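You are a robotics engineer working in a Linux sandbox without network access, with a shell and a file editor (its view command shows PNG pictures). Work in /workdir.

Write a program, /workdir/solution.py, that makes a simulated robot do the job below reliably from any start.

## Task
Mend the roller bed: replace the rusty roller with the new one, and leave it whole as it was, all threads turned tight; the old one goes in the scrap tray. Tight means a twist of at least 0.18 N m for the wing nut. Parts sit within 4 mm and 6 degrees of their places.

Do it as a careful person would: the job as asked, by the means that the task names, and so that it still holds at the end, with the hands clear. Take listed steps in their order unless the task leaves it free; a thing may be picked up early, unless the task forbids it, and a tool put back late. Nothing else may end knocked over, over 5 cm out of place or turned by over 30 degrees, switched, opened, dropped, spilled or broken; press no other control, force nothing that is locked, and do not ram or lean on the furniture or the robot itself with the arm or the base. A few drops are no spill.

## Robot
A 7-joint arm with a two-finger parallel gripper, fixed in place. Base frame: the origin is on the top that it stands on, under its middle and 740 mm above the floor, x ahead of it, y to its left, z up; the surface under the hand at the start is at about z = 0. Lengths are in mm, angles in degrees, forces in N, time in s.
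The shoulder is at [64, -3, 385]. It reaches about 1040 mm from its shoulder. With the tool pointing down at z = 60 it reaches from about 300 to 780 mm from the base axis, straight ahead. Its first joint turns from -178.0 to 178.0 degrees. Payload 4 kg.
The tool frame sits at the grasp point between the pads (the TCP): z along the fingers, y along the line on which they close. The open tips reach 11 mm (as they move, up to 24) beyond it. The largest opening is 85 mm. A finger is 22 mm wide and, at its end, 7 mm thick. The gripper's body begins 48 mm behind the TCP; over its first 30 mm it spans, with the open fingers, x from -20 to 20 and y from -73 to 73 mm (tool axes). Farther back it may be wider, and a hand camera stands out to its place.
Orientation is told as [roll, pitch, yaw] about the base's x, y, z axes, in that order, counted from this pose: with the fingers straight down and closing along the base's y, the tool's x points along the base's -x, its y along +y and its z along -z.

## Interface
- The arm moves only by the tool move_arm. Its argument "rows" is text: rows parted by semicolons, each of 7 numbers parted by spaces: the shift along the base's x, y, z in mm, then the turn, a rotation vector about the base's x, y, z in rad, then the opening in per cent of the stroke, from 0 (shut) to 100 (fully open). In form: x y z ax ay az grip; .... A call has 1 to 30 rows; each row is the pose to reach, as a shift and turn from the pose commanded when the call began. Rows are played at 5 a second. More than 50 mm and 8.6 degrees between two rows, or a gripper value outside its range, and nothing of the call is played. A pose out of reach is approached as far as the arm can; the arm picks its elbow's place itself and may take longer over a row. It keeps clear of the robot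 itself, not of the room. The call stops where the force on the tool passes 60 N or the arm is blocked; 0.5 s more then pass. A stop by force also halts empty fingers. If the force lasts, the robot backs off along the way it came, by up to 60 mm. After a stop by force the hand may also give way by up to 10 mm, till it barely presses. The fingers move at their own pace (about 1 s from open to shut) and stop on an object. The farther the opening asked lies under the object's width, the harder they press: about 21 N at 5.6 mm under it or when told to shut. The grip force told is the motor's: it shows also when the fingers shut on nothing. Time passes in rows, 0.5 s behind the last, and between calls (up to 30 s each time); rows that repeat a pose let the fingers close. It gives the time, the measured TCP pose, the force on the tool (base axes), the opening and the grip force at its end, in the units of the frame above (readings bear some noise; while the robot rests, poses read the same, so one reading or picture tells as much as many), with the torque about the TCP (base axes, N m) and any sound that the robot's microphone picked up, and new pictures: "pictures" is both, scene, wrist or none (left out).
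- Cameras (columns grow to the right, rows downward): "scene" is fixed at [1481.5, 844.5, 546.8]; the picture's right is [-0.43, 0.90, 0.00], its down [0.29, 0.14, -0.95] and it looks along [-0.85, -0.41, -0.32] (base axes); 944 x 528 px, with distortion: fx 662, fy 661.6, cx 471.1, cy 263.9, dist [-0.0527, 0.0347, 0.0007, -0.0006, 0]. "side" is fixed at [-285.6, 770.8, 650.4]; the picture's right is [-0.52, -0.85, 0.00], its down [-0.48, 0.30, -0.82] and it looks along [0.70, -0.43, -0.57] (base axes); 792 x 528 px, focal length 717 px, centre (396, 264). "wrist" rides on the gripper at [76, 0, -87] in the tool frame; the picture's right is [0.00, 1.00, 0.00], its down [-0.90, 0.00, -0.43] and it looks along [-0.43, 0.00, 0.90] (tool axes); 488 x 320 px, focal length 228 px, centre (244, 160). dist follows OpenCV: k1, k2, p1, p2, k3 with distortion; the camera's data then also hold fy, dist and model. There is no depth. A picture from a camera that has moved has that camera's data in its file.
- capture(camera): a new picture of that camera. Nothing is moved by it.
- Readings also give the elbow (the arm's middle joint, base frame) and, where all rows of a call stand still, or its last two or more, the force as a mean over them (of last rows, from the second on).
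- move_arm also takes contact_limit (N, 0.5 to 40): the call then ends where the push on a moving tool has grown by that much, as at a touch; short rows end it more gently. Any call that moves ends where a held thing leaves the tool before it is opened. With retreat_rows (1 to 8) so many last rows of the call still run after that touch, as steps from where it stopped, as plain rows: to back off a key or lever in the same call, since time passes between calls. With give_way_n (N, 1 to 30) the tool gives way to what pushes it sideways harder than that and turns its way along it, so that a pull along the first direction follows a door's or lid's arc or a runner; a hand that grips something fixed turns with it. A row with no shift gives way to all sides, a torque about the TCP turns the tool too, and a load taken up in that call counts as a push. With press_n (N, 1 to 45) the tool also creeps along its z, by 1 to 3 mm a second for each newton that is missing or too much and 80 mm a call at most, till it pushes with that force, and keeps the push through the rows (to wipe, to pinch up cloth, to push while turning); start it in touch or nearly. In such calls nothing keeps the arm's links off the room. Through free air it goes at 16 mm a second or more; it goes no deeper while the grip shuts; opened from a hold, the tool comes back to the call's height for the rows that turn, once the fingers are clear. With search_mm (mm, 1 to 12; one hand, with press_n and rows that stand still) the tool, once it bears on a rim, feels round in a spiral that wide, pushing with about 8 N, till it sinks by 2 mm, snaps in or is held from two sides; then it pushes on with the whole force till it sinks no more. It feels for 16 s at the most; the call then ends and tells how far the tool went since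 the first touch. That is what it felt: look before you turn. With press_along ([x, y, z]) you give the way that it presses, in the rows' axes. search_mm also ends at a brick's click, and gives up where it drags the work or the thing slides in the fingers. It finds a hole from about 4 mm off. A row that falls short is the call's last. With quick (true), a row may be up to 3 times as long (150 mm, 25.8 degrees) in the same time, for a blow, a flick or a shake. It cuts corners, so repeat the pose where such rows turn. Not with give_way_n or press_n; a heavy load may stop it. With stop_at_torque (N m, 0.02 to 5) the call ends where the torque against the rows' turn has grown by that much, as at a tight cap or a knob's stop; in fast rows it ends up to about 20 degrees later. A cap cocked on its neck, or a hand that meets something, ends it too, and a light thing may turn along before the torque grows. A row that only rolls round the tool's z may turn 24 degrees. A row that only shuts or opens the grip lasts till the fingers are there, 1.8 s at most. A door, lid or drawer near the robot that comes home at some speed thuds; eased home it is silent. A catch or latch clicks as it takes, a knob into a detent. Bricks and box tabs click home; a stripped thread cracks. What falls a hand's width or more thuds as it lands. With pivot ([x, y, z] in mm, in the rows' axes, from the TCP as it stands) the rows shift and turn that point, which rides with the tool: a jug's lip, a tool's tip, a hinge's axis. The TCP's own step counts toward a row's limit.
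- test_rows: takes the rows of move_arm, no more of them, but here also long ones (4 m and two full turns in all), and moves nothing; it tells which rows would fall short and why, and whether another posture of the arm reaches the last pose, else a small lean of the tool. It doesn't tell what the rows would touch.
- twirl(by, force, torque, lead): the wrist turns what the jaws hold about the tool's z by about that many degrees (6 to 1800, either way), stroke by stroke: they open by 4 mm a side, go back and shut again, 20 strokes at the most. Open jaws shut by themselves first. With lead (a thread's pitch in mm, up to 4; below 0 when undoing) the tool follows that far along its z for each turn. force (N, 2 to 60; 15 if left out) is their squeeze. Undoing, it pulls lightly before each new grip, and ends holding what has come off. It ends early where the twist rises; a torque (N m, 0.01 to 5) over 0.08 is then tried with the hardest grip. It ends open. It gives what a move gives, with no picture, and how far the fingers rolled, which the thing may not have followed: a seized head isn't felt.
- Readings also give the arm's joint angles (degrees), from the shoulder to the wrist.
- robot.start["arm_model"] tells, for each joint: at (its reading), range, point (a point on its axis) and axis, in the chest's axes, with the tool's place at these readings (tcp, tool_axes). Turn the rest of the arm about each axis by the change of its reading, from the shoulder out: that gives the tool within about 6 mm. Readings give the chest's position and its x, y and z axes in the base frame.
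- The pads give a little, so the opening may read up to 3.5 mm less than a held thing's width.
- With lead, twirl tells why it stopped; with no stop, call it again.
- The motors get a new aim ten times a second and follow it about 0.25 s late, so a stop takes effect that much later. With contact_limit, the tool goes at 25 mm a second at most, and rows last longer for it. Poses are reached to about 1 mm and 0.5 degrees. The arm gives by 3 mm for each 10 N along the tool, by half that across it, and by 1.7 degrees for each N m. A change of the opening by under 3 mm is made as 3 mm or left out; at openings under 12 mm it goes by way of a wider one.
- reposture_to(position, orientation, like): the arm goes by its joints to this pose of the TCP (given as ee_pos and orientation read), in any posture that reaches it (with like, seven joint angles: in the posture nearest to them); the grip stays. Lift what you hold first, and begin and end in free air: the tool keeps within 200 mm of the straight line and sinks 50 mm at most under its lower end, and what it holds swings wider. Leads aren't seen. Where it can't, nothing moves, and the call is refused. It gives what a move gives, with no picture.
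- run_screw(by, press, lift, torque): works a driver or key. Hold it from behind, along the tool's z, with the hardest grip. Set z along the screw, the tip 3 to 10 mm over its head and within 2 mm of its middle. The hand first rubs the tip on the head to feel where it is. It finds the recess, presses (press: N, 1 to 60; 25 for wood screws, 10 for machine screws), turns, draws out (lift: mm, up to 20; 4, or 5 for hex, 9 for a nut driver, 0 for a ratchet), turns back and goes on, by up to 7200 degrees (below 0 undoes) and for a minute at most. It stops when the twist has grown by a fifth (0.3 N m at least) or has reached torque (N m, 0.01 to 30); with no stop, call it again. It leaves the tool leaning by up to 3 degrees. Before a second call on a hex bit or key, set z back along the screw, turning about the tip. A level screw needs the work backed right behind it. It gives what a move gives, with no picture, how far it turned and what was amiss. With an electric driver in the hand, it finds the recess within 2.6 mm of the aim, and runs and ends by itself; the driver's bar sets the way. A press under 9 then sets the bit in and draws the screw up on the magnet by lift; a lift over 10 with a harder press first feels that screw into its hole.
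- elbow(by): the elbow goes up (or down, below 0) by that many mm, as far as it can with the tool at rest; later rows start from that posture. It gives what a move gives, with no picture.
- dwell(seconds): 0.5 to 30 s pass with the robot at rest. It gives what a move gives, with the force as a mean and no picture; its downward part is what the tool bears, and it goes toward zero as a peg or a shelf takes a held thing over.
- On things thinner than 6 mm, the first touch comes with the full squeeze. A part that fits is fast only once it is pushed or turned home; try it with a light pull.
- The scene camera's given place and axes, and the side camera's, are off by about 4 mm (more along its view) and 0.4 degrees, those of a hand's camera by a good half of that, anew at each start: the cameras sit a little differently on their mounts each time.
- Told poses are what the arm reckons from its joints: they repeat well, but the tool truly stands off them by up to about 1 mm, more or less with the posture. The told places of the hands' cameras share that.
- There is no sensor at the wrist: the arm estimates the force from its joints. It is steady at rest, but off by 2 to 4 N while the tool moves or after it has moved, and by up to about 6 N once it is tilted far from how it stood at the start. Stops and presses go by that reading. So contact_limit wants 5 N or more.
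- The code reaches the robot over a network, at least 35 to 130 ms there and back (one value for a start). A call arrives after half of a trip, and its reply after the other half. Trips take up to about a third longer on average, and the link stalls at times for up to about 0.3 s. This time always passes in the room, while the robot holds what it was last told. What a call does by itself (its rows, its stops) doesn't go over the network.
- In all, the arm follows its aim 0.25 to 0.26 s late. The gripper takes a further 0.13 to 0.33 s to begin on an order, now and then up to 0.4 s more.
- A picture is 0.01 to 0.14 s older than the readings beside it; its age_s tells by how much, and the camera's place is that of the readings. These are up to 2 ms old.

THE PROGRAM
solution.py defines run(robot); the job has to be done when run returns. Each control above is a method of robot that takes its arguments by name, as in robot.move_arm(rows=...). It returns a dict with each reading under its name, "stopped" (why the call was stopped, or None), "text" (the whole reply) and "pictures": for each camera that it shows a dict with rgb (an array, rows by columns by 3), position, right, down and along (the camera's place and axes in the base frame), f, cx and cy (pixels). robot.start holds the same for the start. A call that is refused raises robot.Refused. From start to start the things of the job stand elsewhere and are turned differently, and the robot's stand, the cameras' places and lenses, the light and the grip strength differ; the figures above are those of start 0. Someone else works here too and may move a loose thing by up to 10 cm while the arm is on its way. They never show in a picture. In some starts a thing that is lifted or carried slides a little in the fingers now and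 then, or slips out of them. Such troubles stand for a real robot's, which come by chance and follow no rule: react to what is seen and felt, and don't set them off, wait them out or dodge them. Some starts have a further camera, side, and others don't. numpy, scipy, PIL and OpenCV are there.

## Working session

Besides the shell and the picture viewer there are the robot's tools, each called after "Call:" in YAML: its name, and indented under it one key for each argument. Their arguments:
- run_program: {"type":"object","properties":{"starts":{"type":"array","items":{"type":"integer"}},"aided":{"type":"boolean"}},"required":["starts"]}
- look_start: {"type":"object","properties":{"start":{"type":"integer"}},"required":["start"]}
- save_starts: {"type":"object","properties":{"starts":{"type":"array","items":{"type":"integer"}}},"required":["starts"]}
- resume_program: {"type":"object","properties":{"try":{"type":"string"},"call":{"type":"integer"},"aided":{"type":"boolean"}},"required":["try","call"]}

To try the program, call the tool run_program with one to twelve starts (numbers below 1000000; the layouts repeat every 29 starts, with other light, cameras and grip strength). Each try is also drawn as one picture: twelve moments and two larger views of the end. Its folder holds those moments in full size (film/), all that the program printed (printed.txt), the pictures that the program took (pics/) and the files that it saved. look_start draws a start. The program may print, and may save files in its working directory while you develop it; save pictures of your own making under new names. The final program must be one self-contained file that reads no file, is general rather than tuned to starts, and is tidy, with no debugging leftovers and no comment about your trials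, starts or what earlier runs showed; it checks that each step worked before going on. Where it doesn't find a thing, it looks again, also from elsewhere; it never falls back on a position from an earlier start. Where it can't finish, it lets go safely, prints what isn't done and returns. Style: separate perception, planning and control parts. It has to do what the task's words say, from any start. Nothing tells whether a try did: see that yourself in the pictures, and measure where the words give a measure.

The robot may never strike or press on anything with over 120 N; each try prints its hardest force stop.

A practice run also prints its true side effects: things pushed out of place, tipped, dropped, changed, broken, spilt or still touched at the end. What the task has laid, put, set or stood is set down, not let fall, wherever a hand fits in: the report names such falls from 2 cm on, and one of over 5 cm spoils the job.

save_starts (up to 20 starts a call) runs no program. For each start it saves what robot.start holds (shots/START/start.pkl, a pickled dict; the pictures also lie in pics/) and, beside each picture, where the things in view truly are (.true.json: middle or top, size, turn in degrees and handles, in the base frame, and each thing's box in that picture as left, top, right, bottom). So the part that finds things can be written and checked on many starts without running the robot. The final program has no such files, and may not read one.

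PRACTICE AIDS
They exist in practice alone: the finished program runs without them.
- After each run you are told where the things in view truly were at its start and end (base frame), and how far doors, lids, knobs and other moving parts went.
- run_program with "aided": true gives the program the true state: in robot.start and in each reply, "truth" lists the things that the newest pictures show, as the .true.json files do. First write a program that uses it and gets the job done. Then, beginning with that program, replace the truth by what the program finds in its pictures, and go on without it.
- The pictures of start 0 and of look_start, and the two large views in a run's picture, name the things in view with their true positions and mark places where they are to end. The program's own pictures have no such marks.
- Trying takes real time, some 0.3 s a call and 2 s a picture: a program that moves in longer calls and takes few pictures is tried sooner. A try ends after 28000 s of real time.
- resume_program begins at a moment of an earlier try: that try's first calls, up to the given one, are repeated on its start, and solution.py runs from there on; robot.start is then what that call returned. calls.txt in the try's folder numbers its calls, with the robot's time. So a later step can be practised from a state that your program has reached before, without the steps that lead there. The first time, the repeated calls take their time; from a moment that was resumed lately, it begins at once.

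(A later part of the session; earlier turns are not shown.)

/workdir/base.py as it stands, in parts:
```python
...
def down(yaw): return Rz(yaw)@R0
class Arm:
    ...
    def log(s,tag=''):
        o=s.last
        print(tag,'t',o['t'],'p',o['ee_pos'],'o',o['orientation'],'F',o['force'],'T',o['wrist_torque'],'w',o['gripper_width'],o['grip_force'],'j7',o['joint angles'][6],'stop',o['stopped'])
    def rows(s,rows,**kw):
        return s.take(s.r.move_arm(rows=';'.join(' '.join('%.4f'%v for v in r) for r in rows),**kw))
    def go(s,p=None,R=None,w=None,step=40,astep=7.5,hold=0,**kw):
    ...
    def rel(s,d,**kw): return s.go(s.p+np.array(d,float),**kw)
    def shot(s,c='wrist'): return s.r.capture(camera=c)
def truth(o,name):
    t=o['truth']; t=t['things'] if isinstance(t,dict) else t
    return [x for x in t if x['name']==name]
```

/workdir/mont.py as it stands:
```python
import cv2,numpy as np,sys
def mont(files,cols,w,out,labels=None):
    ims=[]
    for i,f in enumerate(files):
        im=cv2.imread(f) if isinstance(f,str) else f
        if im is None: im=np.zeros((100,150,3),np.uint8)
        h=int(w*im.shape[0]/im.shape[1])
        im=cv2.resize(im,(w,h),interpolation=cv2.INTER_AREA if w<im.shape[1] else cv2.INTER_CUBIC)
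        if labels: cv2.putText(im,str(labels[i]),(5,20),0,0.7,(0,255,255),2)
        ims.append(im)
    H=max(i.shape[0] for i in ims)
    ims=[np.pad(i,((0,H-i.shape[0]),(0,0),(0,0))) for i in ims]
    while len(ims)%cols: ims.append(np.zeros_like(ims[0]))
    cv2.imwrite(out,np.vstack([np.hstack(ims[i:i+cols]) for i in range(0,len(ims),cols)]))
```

View /workdir/v/a.png

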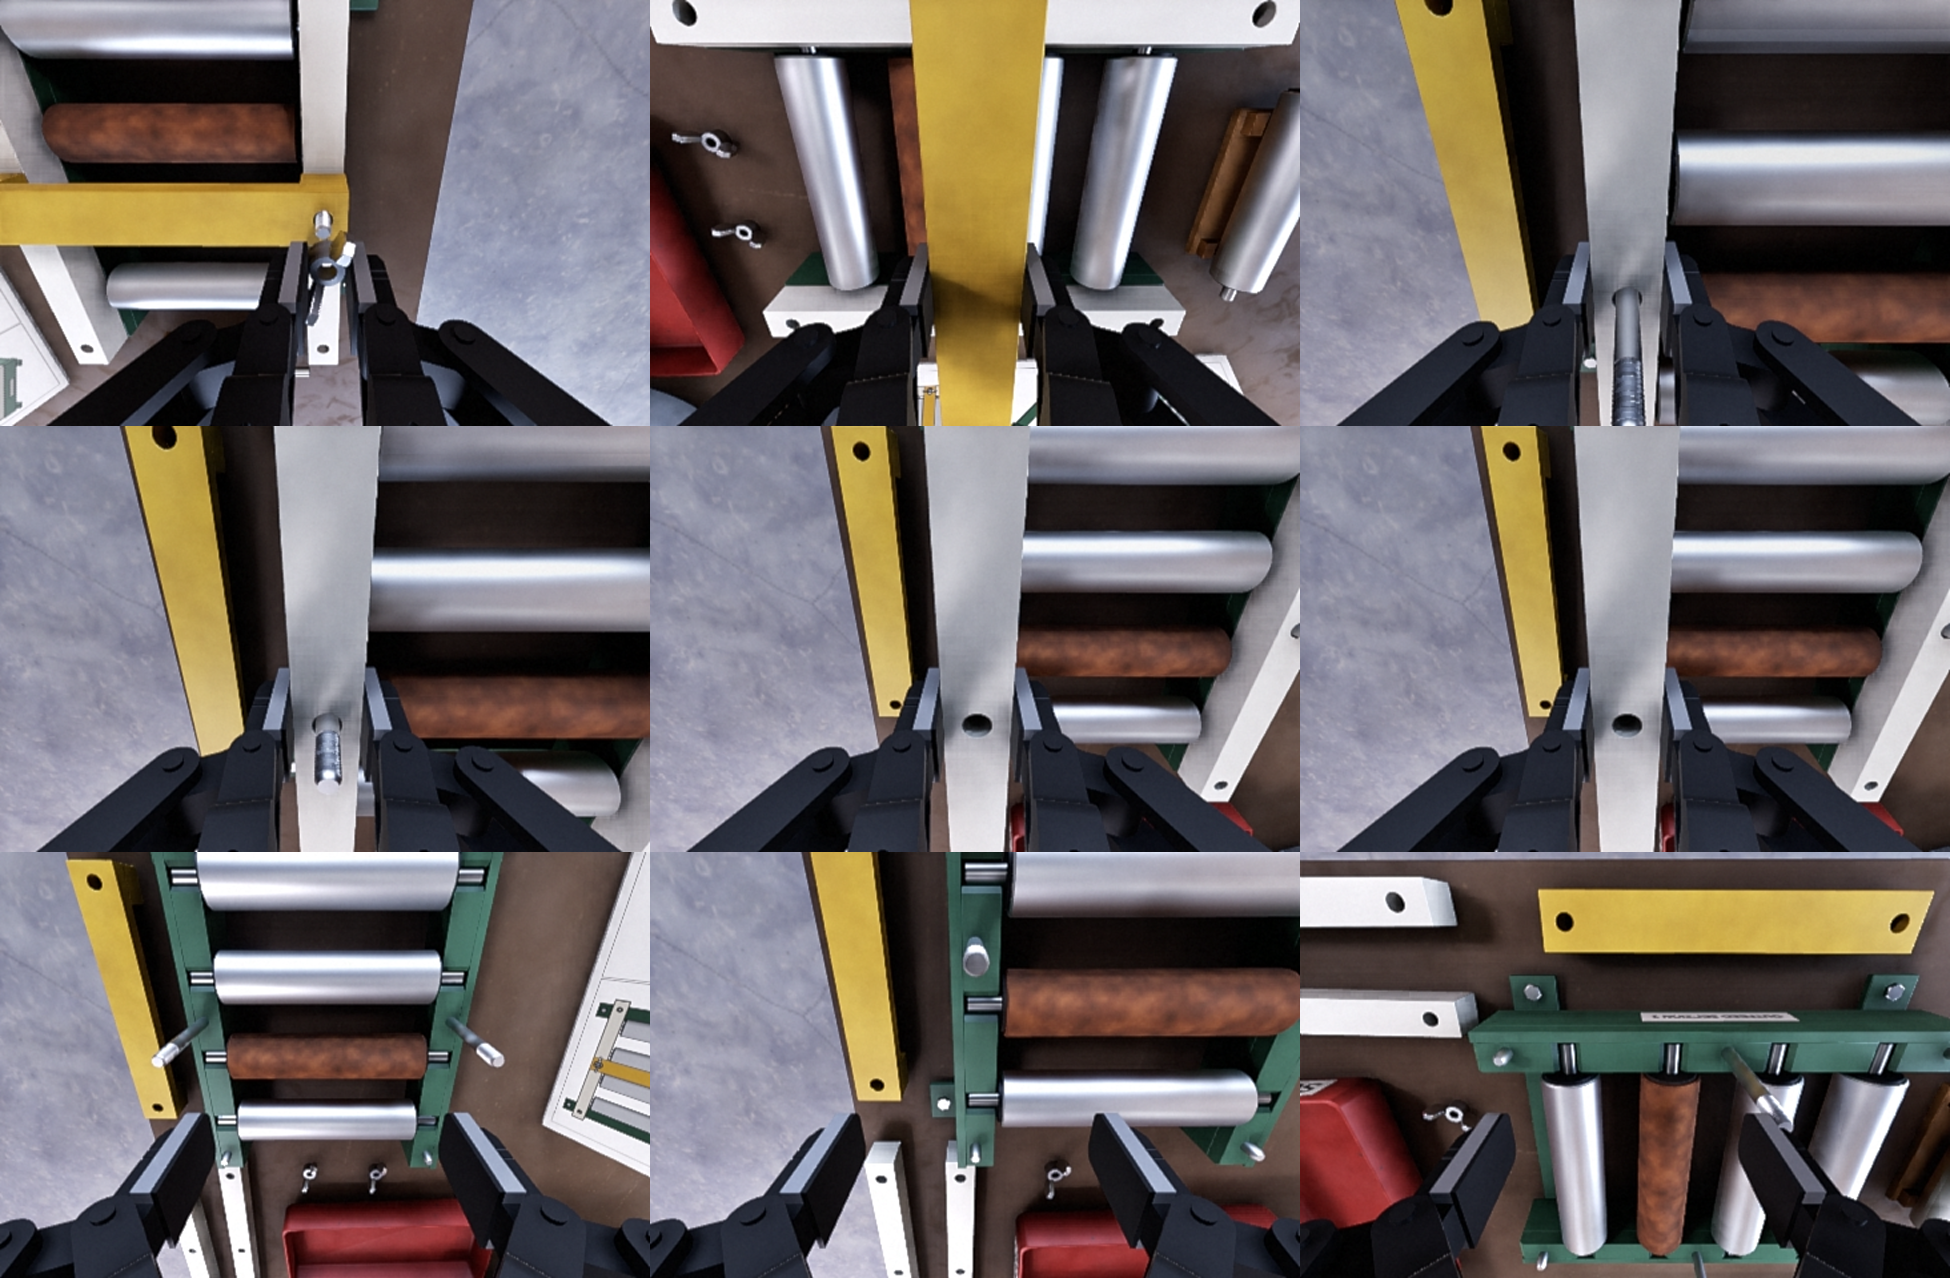

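View /workdir/v/b.png

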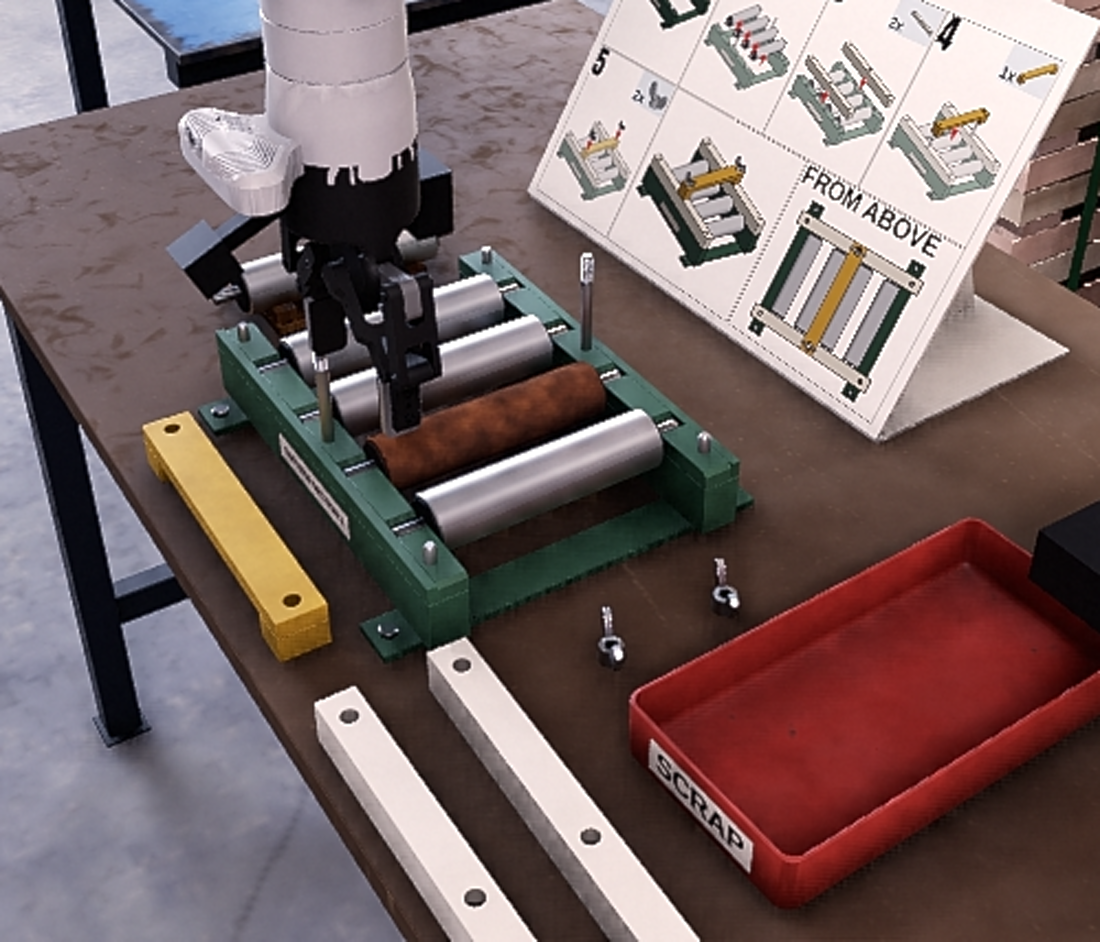

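```bash
cd /workdir
tail -22 runs/007_start0/calls.txt | tr '\n' ';'
cat > e1.py <<'E'
def roll(a,deg,dz=0,st=22,**kw):
    n=int(np.ceil(abs(deg)/st))
    return a.rows([[0,0,dz*k/n,0,0,np.radians(deg)*k/n,a.grip] for k in range(1,n+1)],**kw)
def tr(a,name):
    o=a.shot(); print('   ',name,[(t['centre'],t['yaw'],t['tilt']) for t in truth(o,name)])
def B(x,y,z): return np.array([450-x,380-y,z],float)
def turn(a,yaw):
    cur=np.degrees(np.arctan2(-a.R[1,0],-a.R[0,0]))
    d=(yaw-cur+180)%360-180
    j=a.last['joint angles'][6]
    if abs(j+d)>180: d-=360*np.sign(d)
    if abs(d)>1: roll(a,d)
def at(a,p,R=None,**kw):
    a.go(p,R); a.go(p,R,**kw)
def run(robot):
    a=Arm(robot)
    a.go(B(32,0,140),down(-90),w=50); at(a,B(32,0,55),down(-90)); a.go(w=0,hold=1,pictures='wrist'); a.log('rusty')
    a.rel([0,0,100],pictures='wrist'); a.log('up')
    a.go([128,301,155],down(-88)); a.log(); a.go([128,301,40]); a.log(); a.rel([0,0,-15],contact_limit=8); a.log('set')
    a.go(w=50); a.rel([0,0,140]); tr(a,'rusty roller')
    a.go([683,360,170],down(-90),w=56,pictures='wrist'); a.log(); at(a,[683,360,35],down(-90),pictures='wrist'); a.go(w=0,hold=1,pictures='wrist'); a.log('new')
    a.rel([0,0,120],pictures='wrist'); a.log('up'); tr(a,'new roller')
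    a.go(B(32,0,155),down(-90)); at(a,B(32,0,90),down(-90),pictures='wrist'); a.rel([0,0,-42],contact_limit=8); a.log('set'); tr(a,'new roller')
    a.go(w=50); a.rel([0,0,120]); tr(a,'new roller')
    for sy,park in ((1,(129,491)),(-1,(129,556))):
        a.go([*park,170],down(180),w=44,pictures='wrist'); at(a,[*park,30],down(180)); a.go(w=0,hold=1); a.log('guide')
        a.rel([0,0,135]); a.go(B(0,95*sy,165),down(180)); at(a,B(0,95*sy,155),down(180),pictures='wrist'); tr(a,'side guide')
        a.rel([0,0,-78],contact_limit=10); a.log('set'); tr(a,'side guide')
        a.go(w=44); a.rel([0,0,100])
    a.go([450,545,170],down(180),w=52,pictures='wrist'); at(a,[450,545,32],down(180)); a.go(w=0,hold=1); a.log('bridge')
    a.rel([0,0,135]); a.go(B(0,0,167),down(-90)); at(a,B(0,0,157),down(-90),pictures='wrist'); tr(a,'gauge bridge')
    a.rel([0,0,-50],contact_limit=10); a.log('set'); tr(a,'gauge bridge')
    a.go(w=52); a.rel([0,0,70])
    a.go([246,400,170],down(180),w=40); at(a,[246,400,60],down(157),pictures='wrist'); at(a,[246,400,26],down(157),pictures='wrist'); a.go(w=0,hold=1,pictures='wrist'); a.log('nut')
    a.rel([0,0,140]); a.go(B(0,-95,166),down(-100)); a.go(B(0,-95,166),down(0)); at(a,B(0,-95,152),down(0),pictures='wrist'); tr(a,'wing nut')
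    a.rel([0,0,-12],contact_limit=6); a.log('set'); tr(a,'wing nut')
E
cat base.py e1.py > solution.py
```

```text
189 345.7 s move_arm;190 346.7 s move_arm;191 346.8 s capture;192 347.9 s move_arm;193 351.5 s move_arm;194 356.8 s move_arm;195 358.3 s move_arm;196 360.1 s move_arm;197 361.5 s move_arm;198 364.5 s move_arm;199 364.6 s capture;200 367.9 s move_arm;201 369.1 s move_arm;202 371.2 s move_arm;203 373.0 s move_arm;204 374.0 s move_arm;205 374.1 s capture;206 375.4 s move_arm;207 377.8 s move_arm;208 379.2 s move_arm;209 382.4 s move_arm;210 382.5 s capture;
```

Call:
resume_program:
  try: "007_start0"
  call: 209
  aided: true

```text
start 0: the program ran to its end; ended at 493 s after 78 calls; force stops 0; side effects: none; picture: runs/008_start0/film.png
truly, at the start (base frame, mm): roller middle [546.0, 380.0, 47.0], turned 180.0 degrees; roller middle [482.0, 380.0, 47.0], turned 180.0 degrees; new roller middle [683.0, 360.0, 27.0], turned 180.0 degrees; roller middle [354.0, 380.0, 47.0], turned 180.0 degrees; side guide middle [450.0, 475.0, 68.0], turned -180.0 degrees; side guide middle [450.0, 285.0, 68.0], turned -180.0 degrees; gauge bridge middle [450.0, 380.0, 97.0], turned -180.0 degrees; wing nut middle [450.0, 475.0, 123.0], turned -180.0 degrees; wing nut middle [450.0, 285.0, 123.0], turned -180.0 degrees; rusty roller middle [418.0, 380.0, 47.0], turned 180.0 degrees; bed scrap top [128.0, 301.0, 4.0], turned -178.0 degrees; scrap tray middle [128.0, 301.0, 20.0], turned -178.0 degrees; leaflet middle [530.0, 53.0, 133.0], turned -178.0 degrees
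truly, at the end (base frame, mm): roller middle [546.0, 380.0, 47.0], turned 180.0 degrees; roller middle [482.0, 380.0, 47.0], turned 180.0 degrees; new roller middle [418.0, 380.0, 47.0], turned 180.0 degrees; roller middle [354.0, 380.0, 47.0], turned 180.0 degrees; side guide middle [450.0, 474.0, 68.0], turned -180.0 degrees; side guide middle [451.0, 286.0, 68.0], turned 180.0 degrees; gauge bridge middle [450.0, 380.0, 97.0], turned 180.0 degrees; wing nut middle [273.0, 346.0, 11.0], turned 158.0 degrees; wing nut middle [245.0, 320.0, 11.0], turned 157.0 degrees; rusty roller middle [130.0, 301.0, 23.0], turned -178.0 degrees; bed scrap top [128.0, 301.0, 4.0], turned -178.0 degrees; scrap tray middle [128.0, 301.0, 20.0], turned -178.0 degrees; leaflet middle [530.0, 53.0, 133.0], turned -178.0 degrees
37.3 20.5 j7 46.9 stop stopped in row 2: the force on the tool changed by as much as was asked; the commanded pose now lies on the row's line, as far along as the tool got
    new roller [([418.0, 380.0, 47.0], 180.0, 8)]
    new roller [([418.0, 380.0, 47.0], 180.0, 15)]
guide t 424.2 p [128.9, 491.5, 29.9] o [0.0, -0.1, -179.7] F [1.4, -1.2, -0.5] T [0.22, 0.32, -0.04] w 23.9 20.9 j7 -53.4 stop None
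    side guide [([129.0, 556.0, 14.0], -180.0, 0), ([450.0, 286.0, 139.0], 180.0, 0)]
set t 434.5 p [450.0, 285.4, 84.0] o [-0.2, -0.3, 180.0] F [0.8, -0.7, 0.6] T [-0.01, 0.38, -0.08] w 23.9 20.7 j7 -10.4 stop stopped in row 2: the force on the tool changed by as much as was asked; the commanded pose now lies on the row's line, as far along as the tool got
    side guide [([129.0, 556.0, 14.0], -180.0, 0), ([451.0, 286.0, 68.0], 180.0, 0)]
guide t 444.4 p [128.8, 556.1, 29.8] o [0.0, -0.2, -179.7] F [0.4, 0.2, -0.2] T [0.07, 0.23, 0.04] w 23.9 20.9 j7 -58.7 stop None
    side guide [([451.0, 475.0, 139.0], -180.0, 0), ([451.0, 286.0, 68.0], 180.0, 0)]
set t 454.2 p [450.6, 475.4, 83.9] o [0.0, -0.1, -179.8] F [-0.1, -1.8, 0.0] T [0.18, 0.11, 0.24] w 23.9 20.8 j7 -33.3 stop stopped in row 2: the force on the tool changed by as much as was asked; the commanded pose now lies on the row's line, as far along as the tool got
    side guide [([451.0, 476.0, 68.0], -180.0, 0), ([451.0, 286.0, 68.0], 180.0, 0)]
bridge t 461.7 p [450.1, 544.6, 31.6] o [0.0, 0.2, -179.8] F [1.0, 3.9, 2.8] T [-0.54, 0.29, -0.1] w 32.0 20.6 j7 -41.5 stop None
    gauge bridge [([450.0, 380.0, 141.0], 179.0, 0)]
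set t 470.7 p [449.6, 380.2, 113.8] o [0.5, 0.0, -90.3] F [-0.2, -1.7, -2.3] T [0.29, 0.12, -0.02] w 31.7 20.8 j7 49.2 stop stopped in row 2: the force on the tool changed by as much as was asked; the commanded pose now lies on the row's line, as far along as the tool got
    gauge bridge [([450.0, 380.0, 97.0], 180.0, 0)]
nut t 481.9 p [246.5, 400.2, 26.1] o [-0.4, -0.1, 157.1] F [-0.3, -0.4, -0.9] T [-0.04, 0.17, -0.03] w 0.0 15.2 j7 -47.1 stop None
    wing nut [([273.0, 346.0, 11.0], 158.0, 0), ([245.0, 320.0, 11.0], 157.0, 0)]
set t 492.9 p [449.9, 475.3, 150.0] o [-0.1, 0.1, -0.1] F [-0.1, -0.9, 0.7] T [-0.09, 0.15, -0.01] w 0.0 15.3 j7 120.1 stop stopped in row 1: the force on the tool changed by as much as was asked; the commanded pose now lies on the row's line, as far along as the tool got
    wing nut [([273.0, 346.0, 11.0], 158.0, 0), ([245.0, 320.0, 11.0], 157.0, 0)]
```

```bash
cd /workdir; d=$(ls -d runs/* | tail -1); cat $d/printed.txt | cut -c1-170; ls $d/pics/ | grep png | tr '\n' ' '; tail -2 $d/calls.txt
```

```text
rusty t 387.7 p [417.9, 381.0, 55.8] o [0.2, 0.2, -90.1] F [0.9, 0.2, -3.0] T [-0.12, 0.17, -0.08] w 37.6 21.1 j7 46.7 stop None
up t 389.6 p [419.0, 380.6, 157.0] o [0.3, 0.0, -90.1] F [0.0, -0.1, -6.2] T [-0.03, 0.08, 0.0] w 37.6 20.8 j7 46.6 stop None
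 t 392.6 p [127.4, 300.5, 153.5] o [-0.3, 0.0, -87.7] F [1.1, -1.5, -3.5] T [0.21, 0.38, 0.05] w 37.6 20.1 j7 21.7 stop None
 t 393.9 p [127.7, 300.8, 40.1] o [-0.3, 0.0, -87.7] F [0.7, -0.9, -4.5] T [-0.04, 0.07, 0.03] w 37.6 21.5 j7 22.7 stop None
set t 395.3 p [127.9, 301.7, 31.9] o [-0.3, 0.0, -87.7] F [0.3, -0.8, -2.7] T [0.15, 0.15, 0.01] w 37.6 20.3 j7 22.6 stop stopped in row 1: the force on the tool changed 
    rusty roller [([130.0, 301.0, 23.0], -178.0, 8)]
 t 401.8 p [683.0, 359.3, 169.0] o [0.0, -0.3, -90.0] F [-0.4, -1.1, -1.5] T [0.06, 0.02, -0.11] w 56.0 0.1 j7 60.6 stop None
new t 406.1 p [682.5, 360.2, 33.8] o [-0.2, 0.1, -90.0] F [0.8, 0.0, -0.2] T [0.08, 0.2, 0.06] w 37.3 20.4 j7 60.9 stop None
up t 407.6 p [682.4, 359.9, 154.1] o [-0.2, 0.1, -90.0] F [0.5, -0.5, -4.2] T [-0.06, 0.08, -0.04] w 37.3 20.6 j7 60.7 stop None
    new roller [([682.0, 360.0, 147.0], 180.0, 8)]
set t 414.3 p [418.4, 380.0, 54.0] o [-0.1, 0.1, -90.0] F [0.6, -1.1, -2.6] T [0.05, 0.21, -0.06] w 37.3 20.5 j7 46.9 stop stopped in row 2: the force on the tool changed
    new roller [([418.0, 380.0, 47.0], 180.0, 8)]
    new roller [([418.0, 380.0, 47.0], 180.0, 15)]
guide t 424.2 p [128.9, 491.5, 29.9] o [0.0, -0.1, -179.7] F [1.4, -1.2, -0.5] T [0.22, 0.32, -0.04] w 23.9 20.9 j7 -53.4 stop None
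    side guide [([129.0, 556.0, 14.0], -180.0, 0), ([450.0, 286.0, 139.0], 180.0, 0)]
set t 434.5 p [450.0, 285.4, 84.0] o [-0.2, -0.3, 180.0] F [0.8, -0.7, 0.6] T [-0.01, 0.38, -0.08] w 23.9 20.7 j7 -10.4 stop stopped in row 2: the force on the tool chang
    side guide [([129.0, 556.0, 14.0], -180.0, 0), ([451.0, 286.0, 68.0], 180.0, 0)]
guide t 444.4 p [128.8, 556.1, 29.8] o [0.0, -0.2, -179.7] F [0.4, 0.2, -0.2] T [0.07, 0.23, 0.04] w 23.9 20.9 j7 -58.7 stop None
    side guide [([451.0, 475.0, 139.0], -180.0, 0), ([451.0, 286.0, 68.0], 180.0, 0)]
set t 454.2 p [450.6, 475.4, 83.9] o [0.0, -0.1, -179.8] F [-0.1, -1.8, 0.0] T [0.18, 0.11, 0.24] w 23.9 20.8 j7 -33.3 stop stopped in row 2: the force on the tool change
    side guide [([451.0, 476.0, 68.0], -180.0, 0), ([451.0, 286.0, 68.0], 180.0, 0)]
bridge t 461.7 p [450.1, 544.6, 31.6] o [0.0, 0.2, -179.8] F [1.0, 3.9, 2.8] T [-0.54, 0.29, -0.1] w 32.0 20.6 j7 -41.5 stop None
    gauge bridge [([450.0, 380.0, 141.0], 179.0, 0)]
set t 470.7 p [449.6, 380.2, 113.8] o [0.5, 0.0, -90.3] F [-0.2, -1.7, -2.3] T [0.29, 0.12, -0.02] w 31.7 20.8 j7 49.2 stop stopped in row 2: the force on the tool change
    gauge bridge [([450.0, 380.0, 97.0], 180.0, 0)]
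nut t 481.9 p [246.5, 400.2, 26.1] o [-0.4, -0.1, 157.1] F [-0.3, -0.4, -0.9] T [-0.04, 0.17, -0.03] w 0.0 15.2 j7 -47.1 stop None
    wing nut [([273.0, 346.0, 11.0], 158.0, 0), ([245.0, 320.0, 11.0], 157.0, 0)]
set t 492.9 p [449.9, 475.3, 150.0] o [-0.1, 0.1, -0.1] F [-0.1, -0.9, 0.7] T [-0.09, 0.15, -0.01] w 0.0 15.3 j7 120.1 stop stopped in row 1: the force on the tool change
    wing nut [([273.0, 346.0, 11.0], 158.0, 0), ([245.0, 320.0, 11.0], 157.0, 0)]
249_wrist.png 253_wrist.png 254_wrist.png 261_wrist.png 262_wrist.png 264_wrist.png 265_wrist.png 266_wrist.png 267_wrist.png 270_wrist.png 272_wrist.png 275_wrist.png 276_wrist.png 284_wrist.png 285_wrist.png 287_wrist.png 290_wrist.png 298_wrist.png 299_wrist.png 301_wrist.png 304_wrist.png 312_wrist.png 313_wrist.png 315_wrist.png 320_wrist.png 322_wrist.png 323_wrist.png 329_wrist.png 330_wrist.png 332_wrist.png 286 492.9 s move_arm
287 493.0 s capture
```

```bash
cd /workdir; python3 -c "
from mont import *
n=(261,264,266,270,284,298,312,320,322)
f=['runs/008_start0/pics/%03d_wrist.png'%i for i in n]
mont(f,3,560,'v/a.png',n)"
```

```text
(no output)
```

View /workdir/v/a.png

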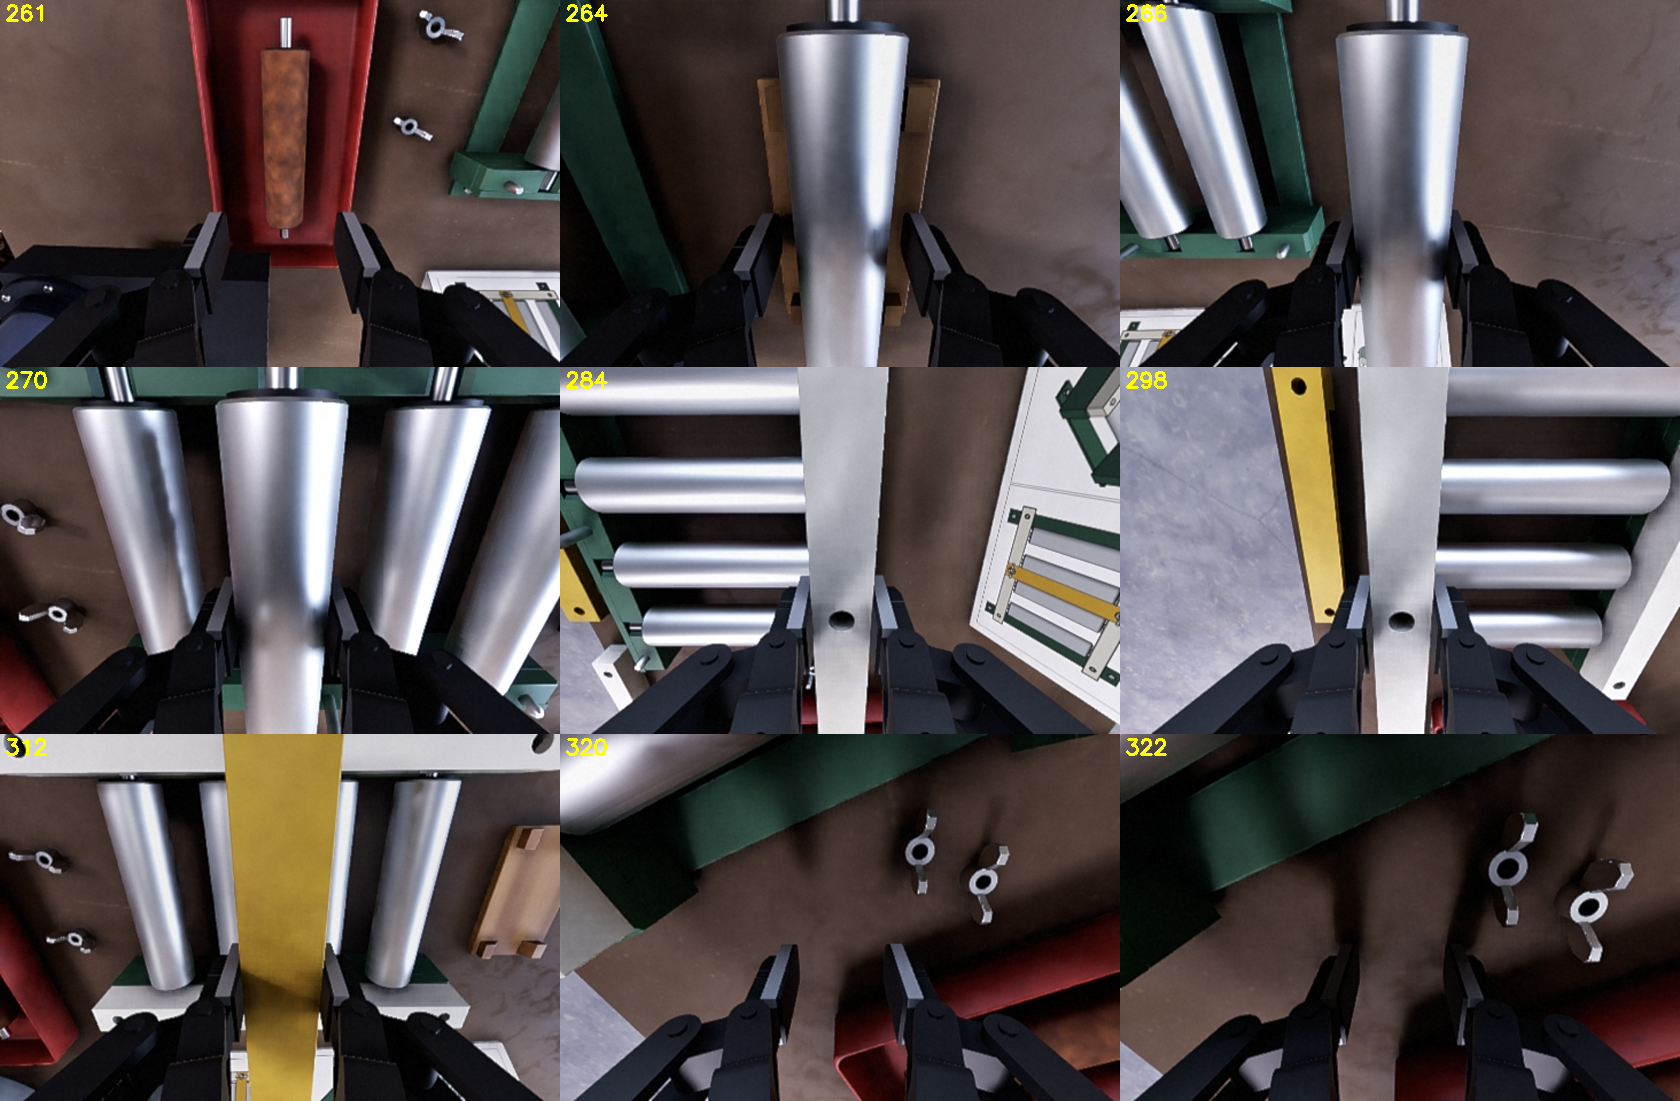

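```bash
cd /workdir
tail -18 runs/008_start0/calls.txt | tr '\n' ';'
python3 - <<'E'
s=open('e1.py').read()
s=s[:s.index('def run')]+'''
def run(robot):
    a=Arm(robot)
    a.go([273,346,170],down(180),w=28); at(a,[273,346,60],down(158)); at(a,[273,346,26],down(158)); a.go(w=0,hold=1,pictures='wrist'); a.log('nut')
    a.rel([0,0,140]); a.go(B(0,-95,166),down(-100)); a.go(B(0,-95,166),down(0)); at(a,B(0,-95,152),down(0),pictures='wrist'); tr(a,'wing nut')
    a.rel([0,0,-12],contact_limit=6); a.log('set'); tr(a,'wing nut')
    a.rows([[0,0,-1.5,0,0,0,0]]*2); a.log('press')
    for k in range(18):
        roll(a,-180,dz=-0.625,st=15,stop_at_torque=0.25); a.log('turn %d'%k); tr(a,'wing nut')
        if a.last['stopped']: print(a.last['text']); break
        if k<3:
            p=a.p.copy(); a.rows([[0,0,4,0,0,0,0]]*2); print('   pull',a.p-p,a.last['mean force']); a.rows([[0,0,-4,0,0,0,0]])
        a.go(w=50); roll(a,180); a.go(B(0,-95,max(138,145-.625*k)),down(0)); a.go(w=0,hold=1)
    for k in range(5):
        roll(a,-4); a.log('more'); tr(a,'wing nut')
'''
open('e1.py','w').write(s)
E
cat base.py e1.py > solution.py
```

```text
270 470.7 s move_arm;271 470.9 s capture;272 472.3 s move_arm;273 473.6 s move_arm;274 476.5 s move_arm;275 477.9 s move_arm;276 478.7 s move_arm;277 479.5 s move_arm;278 480.3 s move_arm;279 481.9 s move_arm;280 483.3 s move_arm;281 486.7 s move_arm;282 490.1 s move_arm;283 490.9 s move_arm;284 491.7 s move_arm;285 491.8 s capture;286 492.9 s move_arm;287 493.0 s capture;
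```

Call:
resume_program:
  try: "008_start0"
  call: 274
  aided: true

```text
start 0: the program crashed; ended at 502 s after 18 calls; force stops 0; side effects: none; picture: runs/009_start0/film.png
truly, at the start (base frame, mm): roller middle [546.0, 380.0, 47.0], turned 180.0 degrees; roller middle [482.0, 380.0, 47.0], turned 180.0 degrees; new roller middle [683.0, 360.0, 27.0], turned 180.0 degrees; roller middle [354.0, 380.0, 47.0], turned 180.0 degrees; side guide middle [450.0, 475.0, 68.0], turned -180.0 degrees; side guide middle [450.0, 285.0, 68.0], turned -180.0 degrees; gauge bridge middle [450.0, 380.0, 97.0], turned -180.0 degrees; wing nut middle [450.0, 475.0, 123.0], turned -180.0 degrees; wing nut middle [450.0, 285.0, 123.0], turned -180.0 degrees; rusty roller middle [418.0, 380.0, 47.0], turned 180.0 degrees; bed scrap top [128.0, 301.0, 4.0], turned -178.0 degrees; scrap tray middle [128.0, 301.0, 20.0], turned -178.0 degrees; leaflet middle [530.0, 53.0, 133.0], turned -178.0 degrees
truly, at the end (base frame, mm): roller middle [546.0, 380.0, 47.0], turned 180.0 degrees; roller middle [482.0, 380.0, 47.0], turned 180.0 degrees; new roller middle [418.0, 380.0, 47.0], turned 180.0 degrees; roller middle [354.0, 380.0, 47.0], turned 180.0 degrees; side guide middle [450.0, 474.0, 68.0], turned -180.0 degrees; side guide middle [451.0, 286.0, 68.0], turned 180.0 degrees; gauge bridge middle [450.0, 381.0, 97.0], turned 180.0 degrees; wing nut middle [246.0, 400.0, 11.0], turned 157.0 degrees; wing nut middle [227.0, 264.0, 11.0], turned 156.0 degrees; rusty roller middle [130.0, 301.0, 23.0], turned -178.0 degrees; bed scrap top [128.0, 301.0, 4.0], turned -178.0 degrees; scrap tray middle [128.0, 301.0, 20.0], turned -178.0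 degrees; leaflet middle [530.0, 53.0, 133.0], turned -178.0 degrees
nut t 484.7 p [273.0, 347.1, 26.9] o [0.1, 0.2, 157.8] F [0.9, -1.9, -1.2] T [0.21, 0.29, 0.01] w 0.0 14.8 j7 -37.9 stop None
    wing nut [([246.0, 400.0, 11.0], 157.0, 0), ([227.0, 264.0, 11.0], 156.0, 0)]
set t 496.3 p [450.5, 475.8, 150.2] o [-0.3, -0.1, -0.2] F [0.7, -0.9, -1.1] T [0.02, 0.27, -0.01] w 0.0 15.0 j7 120.1 stop stopped in row 1: the force on the tool changed by as much as was asked; the commanded pose now lies on the row's line, as far along as the tool got
    wing nut [([246.0, 400.0, 11.0], 157.0, 0), ([227.0, 264.0, 11.0], 156.0, 0)]
press t 497.4 p [450.6, 475.9, 150.2] o [-0.2, -0.2, -0.2] F [0.7, -1.0, 0.5] T [0.01, 0.27, -0.01] w 0.0 15.4 j7 120.0 stop None
turn 0 t 500.6 p [451.0, 475.4, 150.1] o [-0.3, 0.0, 179.4] F [1.6, -1.4, 3.6] T [0.05, 0.32, 0.08] w 0.0 15.3 j7 -21.9 stop None
    wing nut [([246.0, 400.0, 11.0], 157.0, 0), ([227.0, 264.0, 11.0], 156.0, 0)]
Traceback (most recent call last):
  File "solution.py", line 56, in run
    p=a.p.copy(); a.rows([[0,0,4,0,0,0,0]]*2); print('   pull',a.p-p,a.last['mean force']); a.rows([[0,0,-4,0,0,0,0]])
                                                                     ~~~~~~^^^^^^^^^^^^^^
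KeyError: 'mean force'
```

```bash
cd /workdir; d=$(ls -d runs/* | tail -1); cat $d/printed.txt | cut -c1-150; tail -2 $d/calls.txt
```

```text
nut t 484.7 p [273.0, 347.1, 26.9] o [0.1, 0.2, 157.8] F [0.9, -1.9, -1.2] T [0.21, 0.29, 0.01] w 0.0 14.8 j7 -37.9 stop None
    wing nut [([246.0, 400.0, 11.0], 157.0, 0), ([227.0, 264.0, 11.0], 156.0, 0)]
set t 496.3 p [450.5, 475.8, 150.2] o [-0.3, -0.1, -0.2] F [0.7, -0.9, -1.1] T [0.02, 0.27, -0.01] w 0.0 15.0 j7 120.1 stop stopped in row 1: the forc
    wing nut [([246.0, 400.0, 11.0], 157.0, 0), ([227.0, 264.0, 11.0], 156.0, 0)]
press t 497.4 p [450.6, 475.9, 150.2] o [-0.2, -0.2, -0.2] F [0.7, -1.0, 0.5] T [0.01, 0.27, -0.01] w 0.0 15.4 j7 120.0 stop None
turn 0 t 500.6 p [451.0, 475.4, 150.1] o [-0.3, 0.0, 179.4] F [1.6, -1.4, 3.6] T [0.05, 0.32, 0.08] w 0.0 15.3 j7 -21.9 stop None
    wing nut [([246.0, 400.0, 11.0], 157.0, 0), ([227.0, 264.0, 11.0], 156.0, 0)]
Traceback (most recent call last):
  File "solution.py", line 56, in run
    p=a.p.copy(); a.rows([[0,0,4,0,0,0,0]]*2); print('   pull',a.p-p,a.last['mean force']); a.rows([[0,0,-4,0,0,0,0]])
                                                                     ~~~~~~^^^^^^^^^^^^^^
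KeyError: 'mean force'
291 500.7 s capture
292 501.7 s move_arm
```

```bash
cd /workdir; python3 - <<'E'
s=open('e1.py').read()
s=s.replace("a.go([273,346,170],down(180),w=28); at(a,[273,346,60],down(158)); at(a,[273,346,26],down(158));","""a.go([246,400,170],down(180),w=28)
    for z in (140,110,85,60,60):
        t=min(truth(a.shot(),'wing nut'),key=lambda t:np.hypot(t['centre'][0]-246,t['centre'][1]-400)); print(a.p,t['centre'])
        at(a,[*t['centre'][:2],z],down(158))
    at(a,[*t['centre'][:2],26],down(158));""").replace("a.last['mean force']","a.last['force']")
open('e1.py','w').write(s)
E
cat base.py e1.py > solution.py
```

```text
(no output)
```

Call:
resume_program:
  try: "008_start0"
  call: 274
  aided: true

```text
start 0: the program ran to its end; ended at 626 s after 106 calls; force stops 0; side effects: bed nut1 is still touched; picture: runs/010_start0/film.png
truly, at the start (base frame, mm): roller middle [546.0, 380.0, 47.0], turned 180.0 degrees; roller middle [482.0, 380.0, 47.0], turned 180.0 degrees; new roller middle [683.0, 360.0, 27.0], turned 180.0 degrees; roller middle [354.0, 380.0, 47.0], turned 180.0 degrees; side guide middle [450.0, 475.0, 68.0], turned -180.0 degrees; side guide middle [450.0, 285.0, 68.0], turned -180.0 degrees; gauge bridge middle [450.0, 380.0, 97.0], turned -180.0 degrees; wing nut middle [450.0, 475.0, 123.0], turned -180.0 degrees; wing nut middle [450.0, 285.0, 123.0], turned -180.0 degrees; rusty roller middle [418.0, 380.0, 47.0], turned 180.0 degrees; bed scrap top [128.0, 301.0, 4.0], turned -178.0 degrees; scrap tray middle [128.0, 301.0, 20.0], turned -178.0 degrees; leaflet middle [530.0, 53.0, 133.0], turned -178.0 degrees
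truly, at the end (base frame, mm): roller middle [546.0, 380.0, 47.0], turned 180.0 degrees; roller middle [482.0, 380.0, 47.0], turned 180.0 degrees; new roller middle [418.0, 380.0, 47.0], turned 180.0 degrees; roller middle [354.0, 380.0, 47.0], turned 180.0 degrees; side guide middle [450.0, 474.0, 68.0], turned -180.0 degrees; side guide middle [451.0, 286.0, 68.0], turned 180.0 degrees; gauge bridge middle [450.0, 381.0, 97.0], turned 180.0 degrees; wing nut middle [450.0, 475.0, 124.0], turned -90.0 degrees; wing nut middle [245.0, 320.0, 11.0], turned 157.0 degrees; rusty roller middle [130.0, 301.0, 23.0], turned -178.0 degrees; bed scrap top [128.0, 301.0, 4.0], turned -178.0 degrees; scrap tray middle [128.0, 301.0, 20.0], turned -178.0 degrees; leaflet middle [530.0, 53.0, 133.0], turned -178.0 degrees
 p [450.2, 474.7, 140.4] o [-0.1, 0.3, 179.9] F [3.7, 0.0, -1.7] T [0.24, 0.28, -0.02] w 15.7 21.4 j7 -26.4 stop None
    wing nut [([450.0, 475.0, 126.0], 23.0, 0), ([245.0, 320.0, 11.0], 157.0, 0)]
turn 8 t 599.9 p [451.1, 475.2, 139.7] o [-0.2, 0.5, 179.5] F [4.2, 0.3, -0.4] T [0.07, 0.13, 0.08] w 15.7 20.8 j7 -25.6 stop None
    wing nut [([450.0, 475.0, 125.0], -157.0, 0), ([245.0, 320.0, 11.0], 157.0, 0)]
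turn 9 t 610.9 p [449.7, 474.8, 139.9] o [0.0, -0.1, -180.0] F [-0.4, -2.5, -1.4] T [0.22, 0.4, 0.01] w 15.7 21.3 j7 -25.0 stop None
    wing nut [([450.0, 475.0, 124.0], 23.0, 0), ([245.0, 320.0, 11.0], 157.0, 0)]
turn 10 t 621.8 p [450.2, 475.8, 139.1] o [0.1, 0.0, -93.2] F [1.0, -1.6, -1.1] T [0.24, 0.27, 0.1] w 15.7 21.0 j7 37.0 stop stopped in row 7: the torque grew by the amount asked; the commanded pose is now the measured one
    wing nut [([450.0, 475.0, 124.0], -70.0, 0), ([245.0, 320.0, 11.0], 157.0, 0)]
t: 621.8
ee_pos: [450.2, 475.8, 139.1]
orientation: [0.1, 0.0, -93.2]
force: [1.0, -1.6, -1.1]
wrist_torque: [0.24, 0.27, 0.1]
gripper_width: 15.7
grip_force: 21.0
joint angles: [51.2, 56.3, 1.3, 66.4, -1.2, 57.3, 37.0]
elbow: [283.9, 269.2, 617.9]
joints allow a turn about the tool's z of: [240.0, -170.0]
chest position: [-0.1, -0.1, 384.9]
chest axes: [[1.0, 0.0, 0.0], [0.0, 1.0, 0.0], [0.0, 0.0, 1.0]]
stopped in row 7: the torque grew by the amount asked; the commanded pose is now the measured one
more t 622.7 p [450.2, 475.8, 139.1] o [0.1, 0.0, -97.1] F [1.3, -1.3, -1.6] T [0.19, 0.41, -0.06] w 15.7 20.5 j7 33.7 stop None
    wing nut [([450.0, 475.0, 124.0], -74.0, 0), ([245.0, 320.0, 11.0], 157.0, 0)]
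more t 623.6 p [450.3, 475.8, 139.1] o [0.1, 0.0, -101.1] F [1.7, -1.3, -1.5] T [0.1, 0.38, -0.02] w 15.7 20.6 j7 30.2 stop None
    wing nut [([450.0, 475.0, 124.0], -78.0, 0), ([245.0, 320.0, 11.0], 157.0, 0)]
more t 624.5 p [450.4, 475.8, 139.0] o [0.0, 0.0, -105.2] F [1.5, -1.6, -1.4] T [0.2, 0.28, 0.03] w 15.7 20.4 j7 26.7 stop None
    wing nut [([450.0, 475.0, 124.0], -82.0, 0), ([245.0, 320.0, 11.0], 157.0, 0)]
more t 625.4 p [450.4, 475.8, 139.0] o [0.1, 0.0, -109.2] F [0.8, -1.1, -1.1] T [0.23, 0.4, 0.01] w 15.7 20.9 j7 23.2 stop None
    wing nut [([450.0, 475.0, 124.0], -86.0, 0), ([245.0, 320.0, 11.0], 157.0, 0)]
more t 626.3 p [450.5, 475.8, 139.0] o [0.1, 0.0, -113.3] F [1.5, -0.8, -1.3] T [0.17, 0.41, 0.18] w 15.7 20.4 j7 19.7 stop None
    wing nut [([450.0, 475.0, 124.0], -90.0, 0), ([245.0, 320.0, 11.0], 157.0, 0)]
```

```bash
cd /workdir; d=$(ls -d runs/* | tail -1); cat $d/printed.txt | cut -c1-170 | sed -e 's/, (\[24[0-9.]*, 3[^)]*)//' | head -60; tail -2 $d/calls.txt
```

```text
[245.8 399.9 170.4] [246.0, 400.0, 11.0]
[245.9 400.2 140.3] [246.0, 400.0, 11.0]
[245.5 400.5 109.7] [246.0, 400.0, 11.0]
[245.5 401.1  85.4] [273.0, 346.0, 11.0]
[273.7 345.2  59.4] [273.0, 346.0, 11.0]
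nut t 491.8 p [273.2, 345.6, 26.0] o [0.0, 0.0, 158.0] F [-0.6, -0.2, -1.0] T [0.13, 0.13, 0.13] w 16.7 20.9 j7 -38.2 stop None
    wing nut [([450.0, 475.0, 137.0], -1.0, 0)]
set t 503.0 p [449.4, 474.9, 145.7] o [0.0, -0.4, -0.2] F [-0.4, -0.8, 0.3] T [0.22, 0.18, 0.22] w 16.7 20.6 j7 119.0 stop stopped in row 1: the force on the tool changed
    wing nut [([450.0, 475.0, 130.0], -1.0, 0)]
press t 504.1 p [449.4, 474.9, 145.6] o [0.0, -0.4, -0.2] F [-0.7, -1.3, 2.6] T [0.19, 0.19, 0.21] w 16.7 20.8 j7 119.0 stop None
turn 0 t 507.3 p [450.2, 474.9, 145.0] o [0.0, 0.0, -180.0] F [0.6, -0.2, 1.3] T [0.35, -0.04, 0.07] w 16.7 21.1 j7 -23.3 stop None
    wing nut [([450.0, 475.0, 130.0], -180.0, 0)]
   pull [0.  0.  0.1] [1.2, 0.6, -2.9]
turn 1 t 519.1 p [450.0, 474.9, 143.7] o [-0.3, 0.2, 179.8] F [0.5, -0.2, -1.0] T [-0.02, 0.08, 0.05] w 16.7 20.8 j7 -29.5 stop None
    wing nut [([450.0, 475.0, 129.0], 1.0, 0)]
   pull [0.1 0.  0. ] [2.4, 1.4, -7.8]
turn 2 t 531.5 p [449.8, 475.0, 143.5] o [-0.2, 0.2, 179.3] F [-1.9, -4.9, -1.3] T [0.34, 0.25, 0.13] w 16.7 20.5 j7 -28.0 stop None
    wing nut [([450.0, 475.0, 129.0], -179.0, 0)]
   pull [0. 0. 0.] [-0.7, -3.0, -10.3]
turn 3 t 545.8 p [450.0, 475.0, 143.2] o [0.0, -0.1, 179.5] F [1.1, -1.2, -1.1] T [0.31, 0.31, -0.12] w 16.7 20.8 j7 -30.6 stop None
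    wing nut [([450.0, 475.0, 128.0], 3.0, 0)]
turn 4 t 556.5 p [450.6, 474.9, 142.7] o [0.0, 0.2, 179.7] F [1.5, -3.0, -0.8] T [0.12, 0.18, 0.14] w 16.7 20.6 j7 -26.6 stop None
    wing nut [([450.0, 475.0, 127.0], -175.0, 0)]
turn 5 t 567.9 p [449.2, 474.7, 142.0] o [-0.3, 0.0, -180.0] F [0.8, -1.1, -0.5] T [0.11, 0.19, -0.1] w 15.7 20.6 j7 -25.0 stop None
    wing nut [([450.0, 475.0, 127.0], 22.0, 0)]
turn 6 t 578.1 p [450.3, 474.8, 141.2] o [-0.2, 0.3, 179.3] F [2.1, -2.9, 0.2] T [0.45, 0.39, 0.14] w 15.7 21.0 j7 -30.8 stop None
    wing nut [([450.0, 475.0, 126.0], -158.0, 0)]
turn 7 t 589.5 p [450.2, 474.7, 140.4] o [-0.1, 0.3, 179.9] F [3.7, 0.0, -1.7] T [0.24, 0.28, -0.02] w 15.7 21.4 j7 -26.4 stop None
    wing nut [([450.0, 475.0, 126.0], 23.0, 0)]
turn 8 t 599.9 p [451.1, 475.2, 139.7] o [-0.2, 0.5, 179.5] F [4.2, 0.3, -0.4] T [0.07, 0.13, 0.08] w 15.7 20.8 j7 -25.6 stop None
    wing nut [([450.0, 475.0, 125.0], -157.0, 0)]
turn 9 t 610.9 p [449.7, 474.8, 139.9] o [0.0, -0.1, -180.0] F [-0.4, -2.5, -1.4] T [0.22, 0.4, 0.01] w 15.7 21.3 j7 -25.0 stop None
    wing nut [([450.0, 475.0, 124.0], 23.0, 0)]
turn 10 t 621.8 p [450.2, 475.8, 139.1] o [0.1, 0.0, -93.2] F [1.0, -1.6, -1.1] T [0.24, 0.27, 0.1] w 15.7 21.0 j7 37.0 stop stopped in row 7: the torque grew by the amou
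    wing nut [([450.0, 475.0, 124.0], -70.0, 0)]
t: 621.8
ee_pos: [450.2, 475.8, 139.1]
orientation: [0.1, 0.0, -93.2]
force: [1.0, -1.6, -1.1]
wrist_torque: [0.24, 0.27, 0.1]
gripper_width: 15.7
grip_force: 21.0
joint angles: [51.2, 56.3, 1.3, 66.4, -1.2, 57.3, 37.0]
elbow: [283.9, 269.2, 617.9]
joints allow a turn about the tool's z of: [240.0, -170.0]
chest position: [-0.1, -0.1, 384.9]
chest axes: [[1.0, 0.0, 0.0], [0.0, 1.0, 0.0], [0.0, 0.0, 1.0]]
stopped in row 7: the torque grew by the amount asked; the commanded pose is now the measured one
more t 622.7 p [450.2, 475.8, 139.1] o [0.1, 0.0, -97.1] F [1.3, -1.3, -1.6] T [0.19, 0.41, -0.06] w 15.7 20.5 j7 33.7 stop None
    wing nut [([450.0, 475.0, 124.0], -74.0, 0)]
more t 623.6 p [450.3, 475.8, 139.1] o [0.1, 0.0, -101.1] F [1.7, -1.3, -1.5] T [0.1, 0.38, -0.02] w 15.7 20.6 j7 30.2 stop None
    wing nut [([450.0, 475.0, 124.0], -78.0, 0)]
more t 624.5 p [450.4, 475.8, 139.0] o [0.0, 0.0, -105.2] F [1.5, -1.6, -1.4] T [0.2, 0.28, 0.03] w 15.7 20.4 j7 26.7 stop None
    wing nut [([450.0, 475.0, 124.0], -82.0, 0)]
more t 625.4 p [450.4, 475.8, 139.0] o [0.1, 0.0, -109.2] F [0.8, -1.1, -1.1] T [0.23, 0.4, 0.01] w 15.7 20.9 j7 23.2 stop None
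    wing nut [([450.0, 475.0, 124.0], -86.0, 0)]
more t 626.3 p [450.5, 475.8, 139.0] o [0.1, 0.0, -113.3] F [1.5, -0.8, -1.3] T [0.17, 0.41, 0.18] w 15.7 20.4 j7 19.7 stop None
    wing nut [([450.0, 475.0, 124.0], -90.0, 0)]
379 626.3 s move_arm
380 626.4 s capture
```

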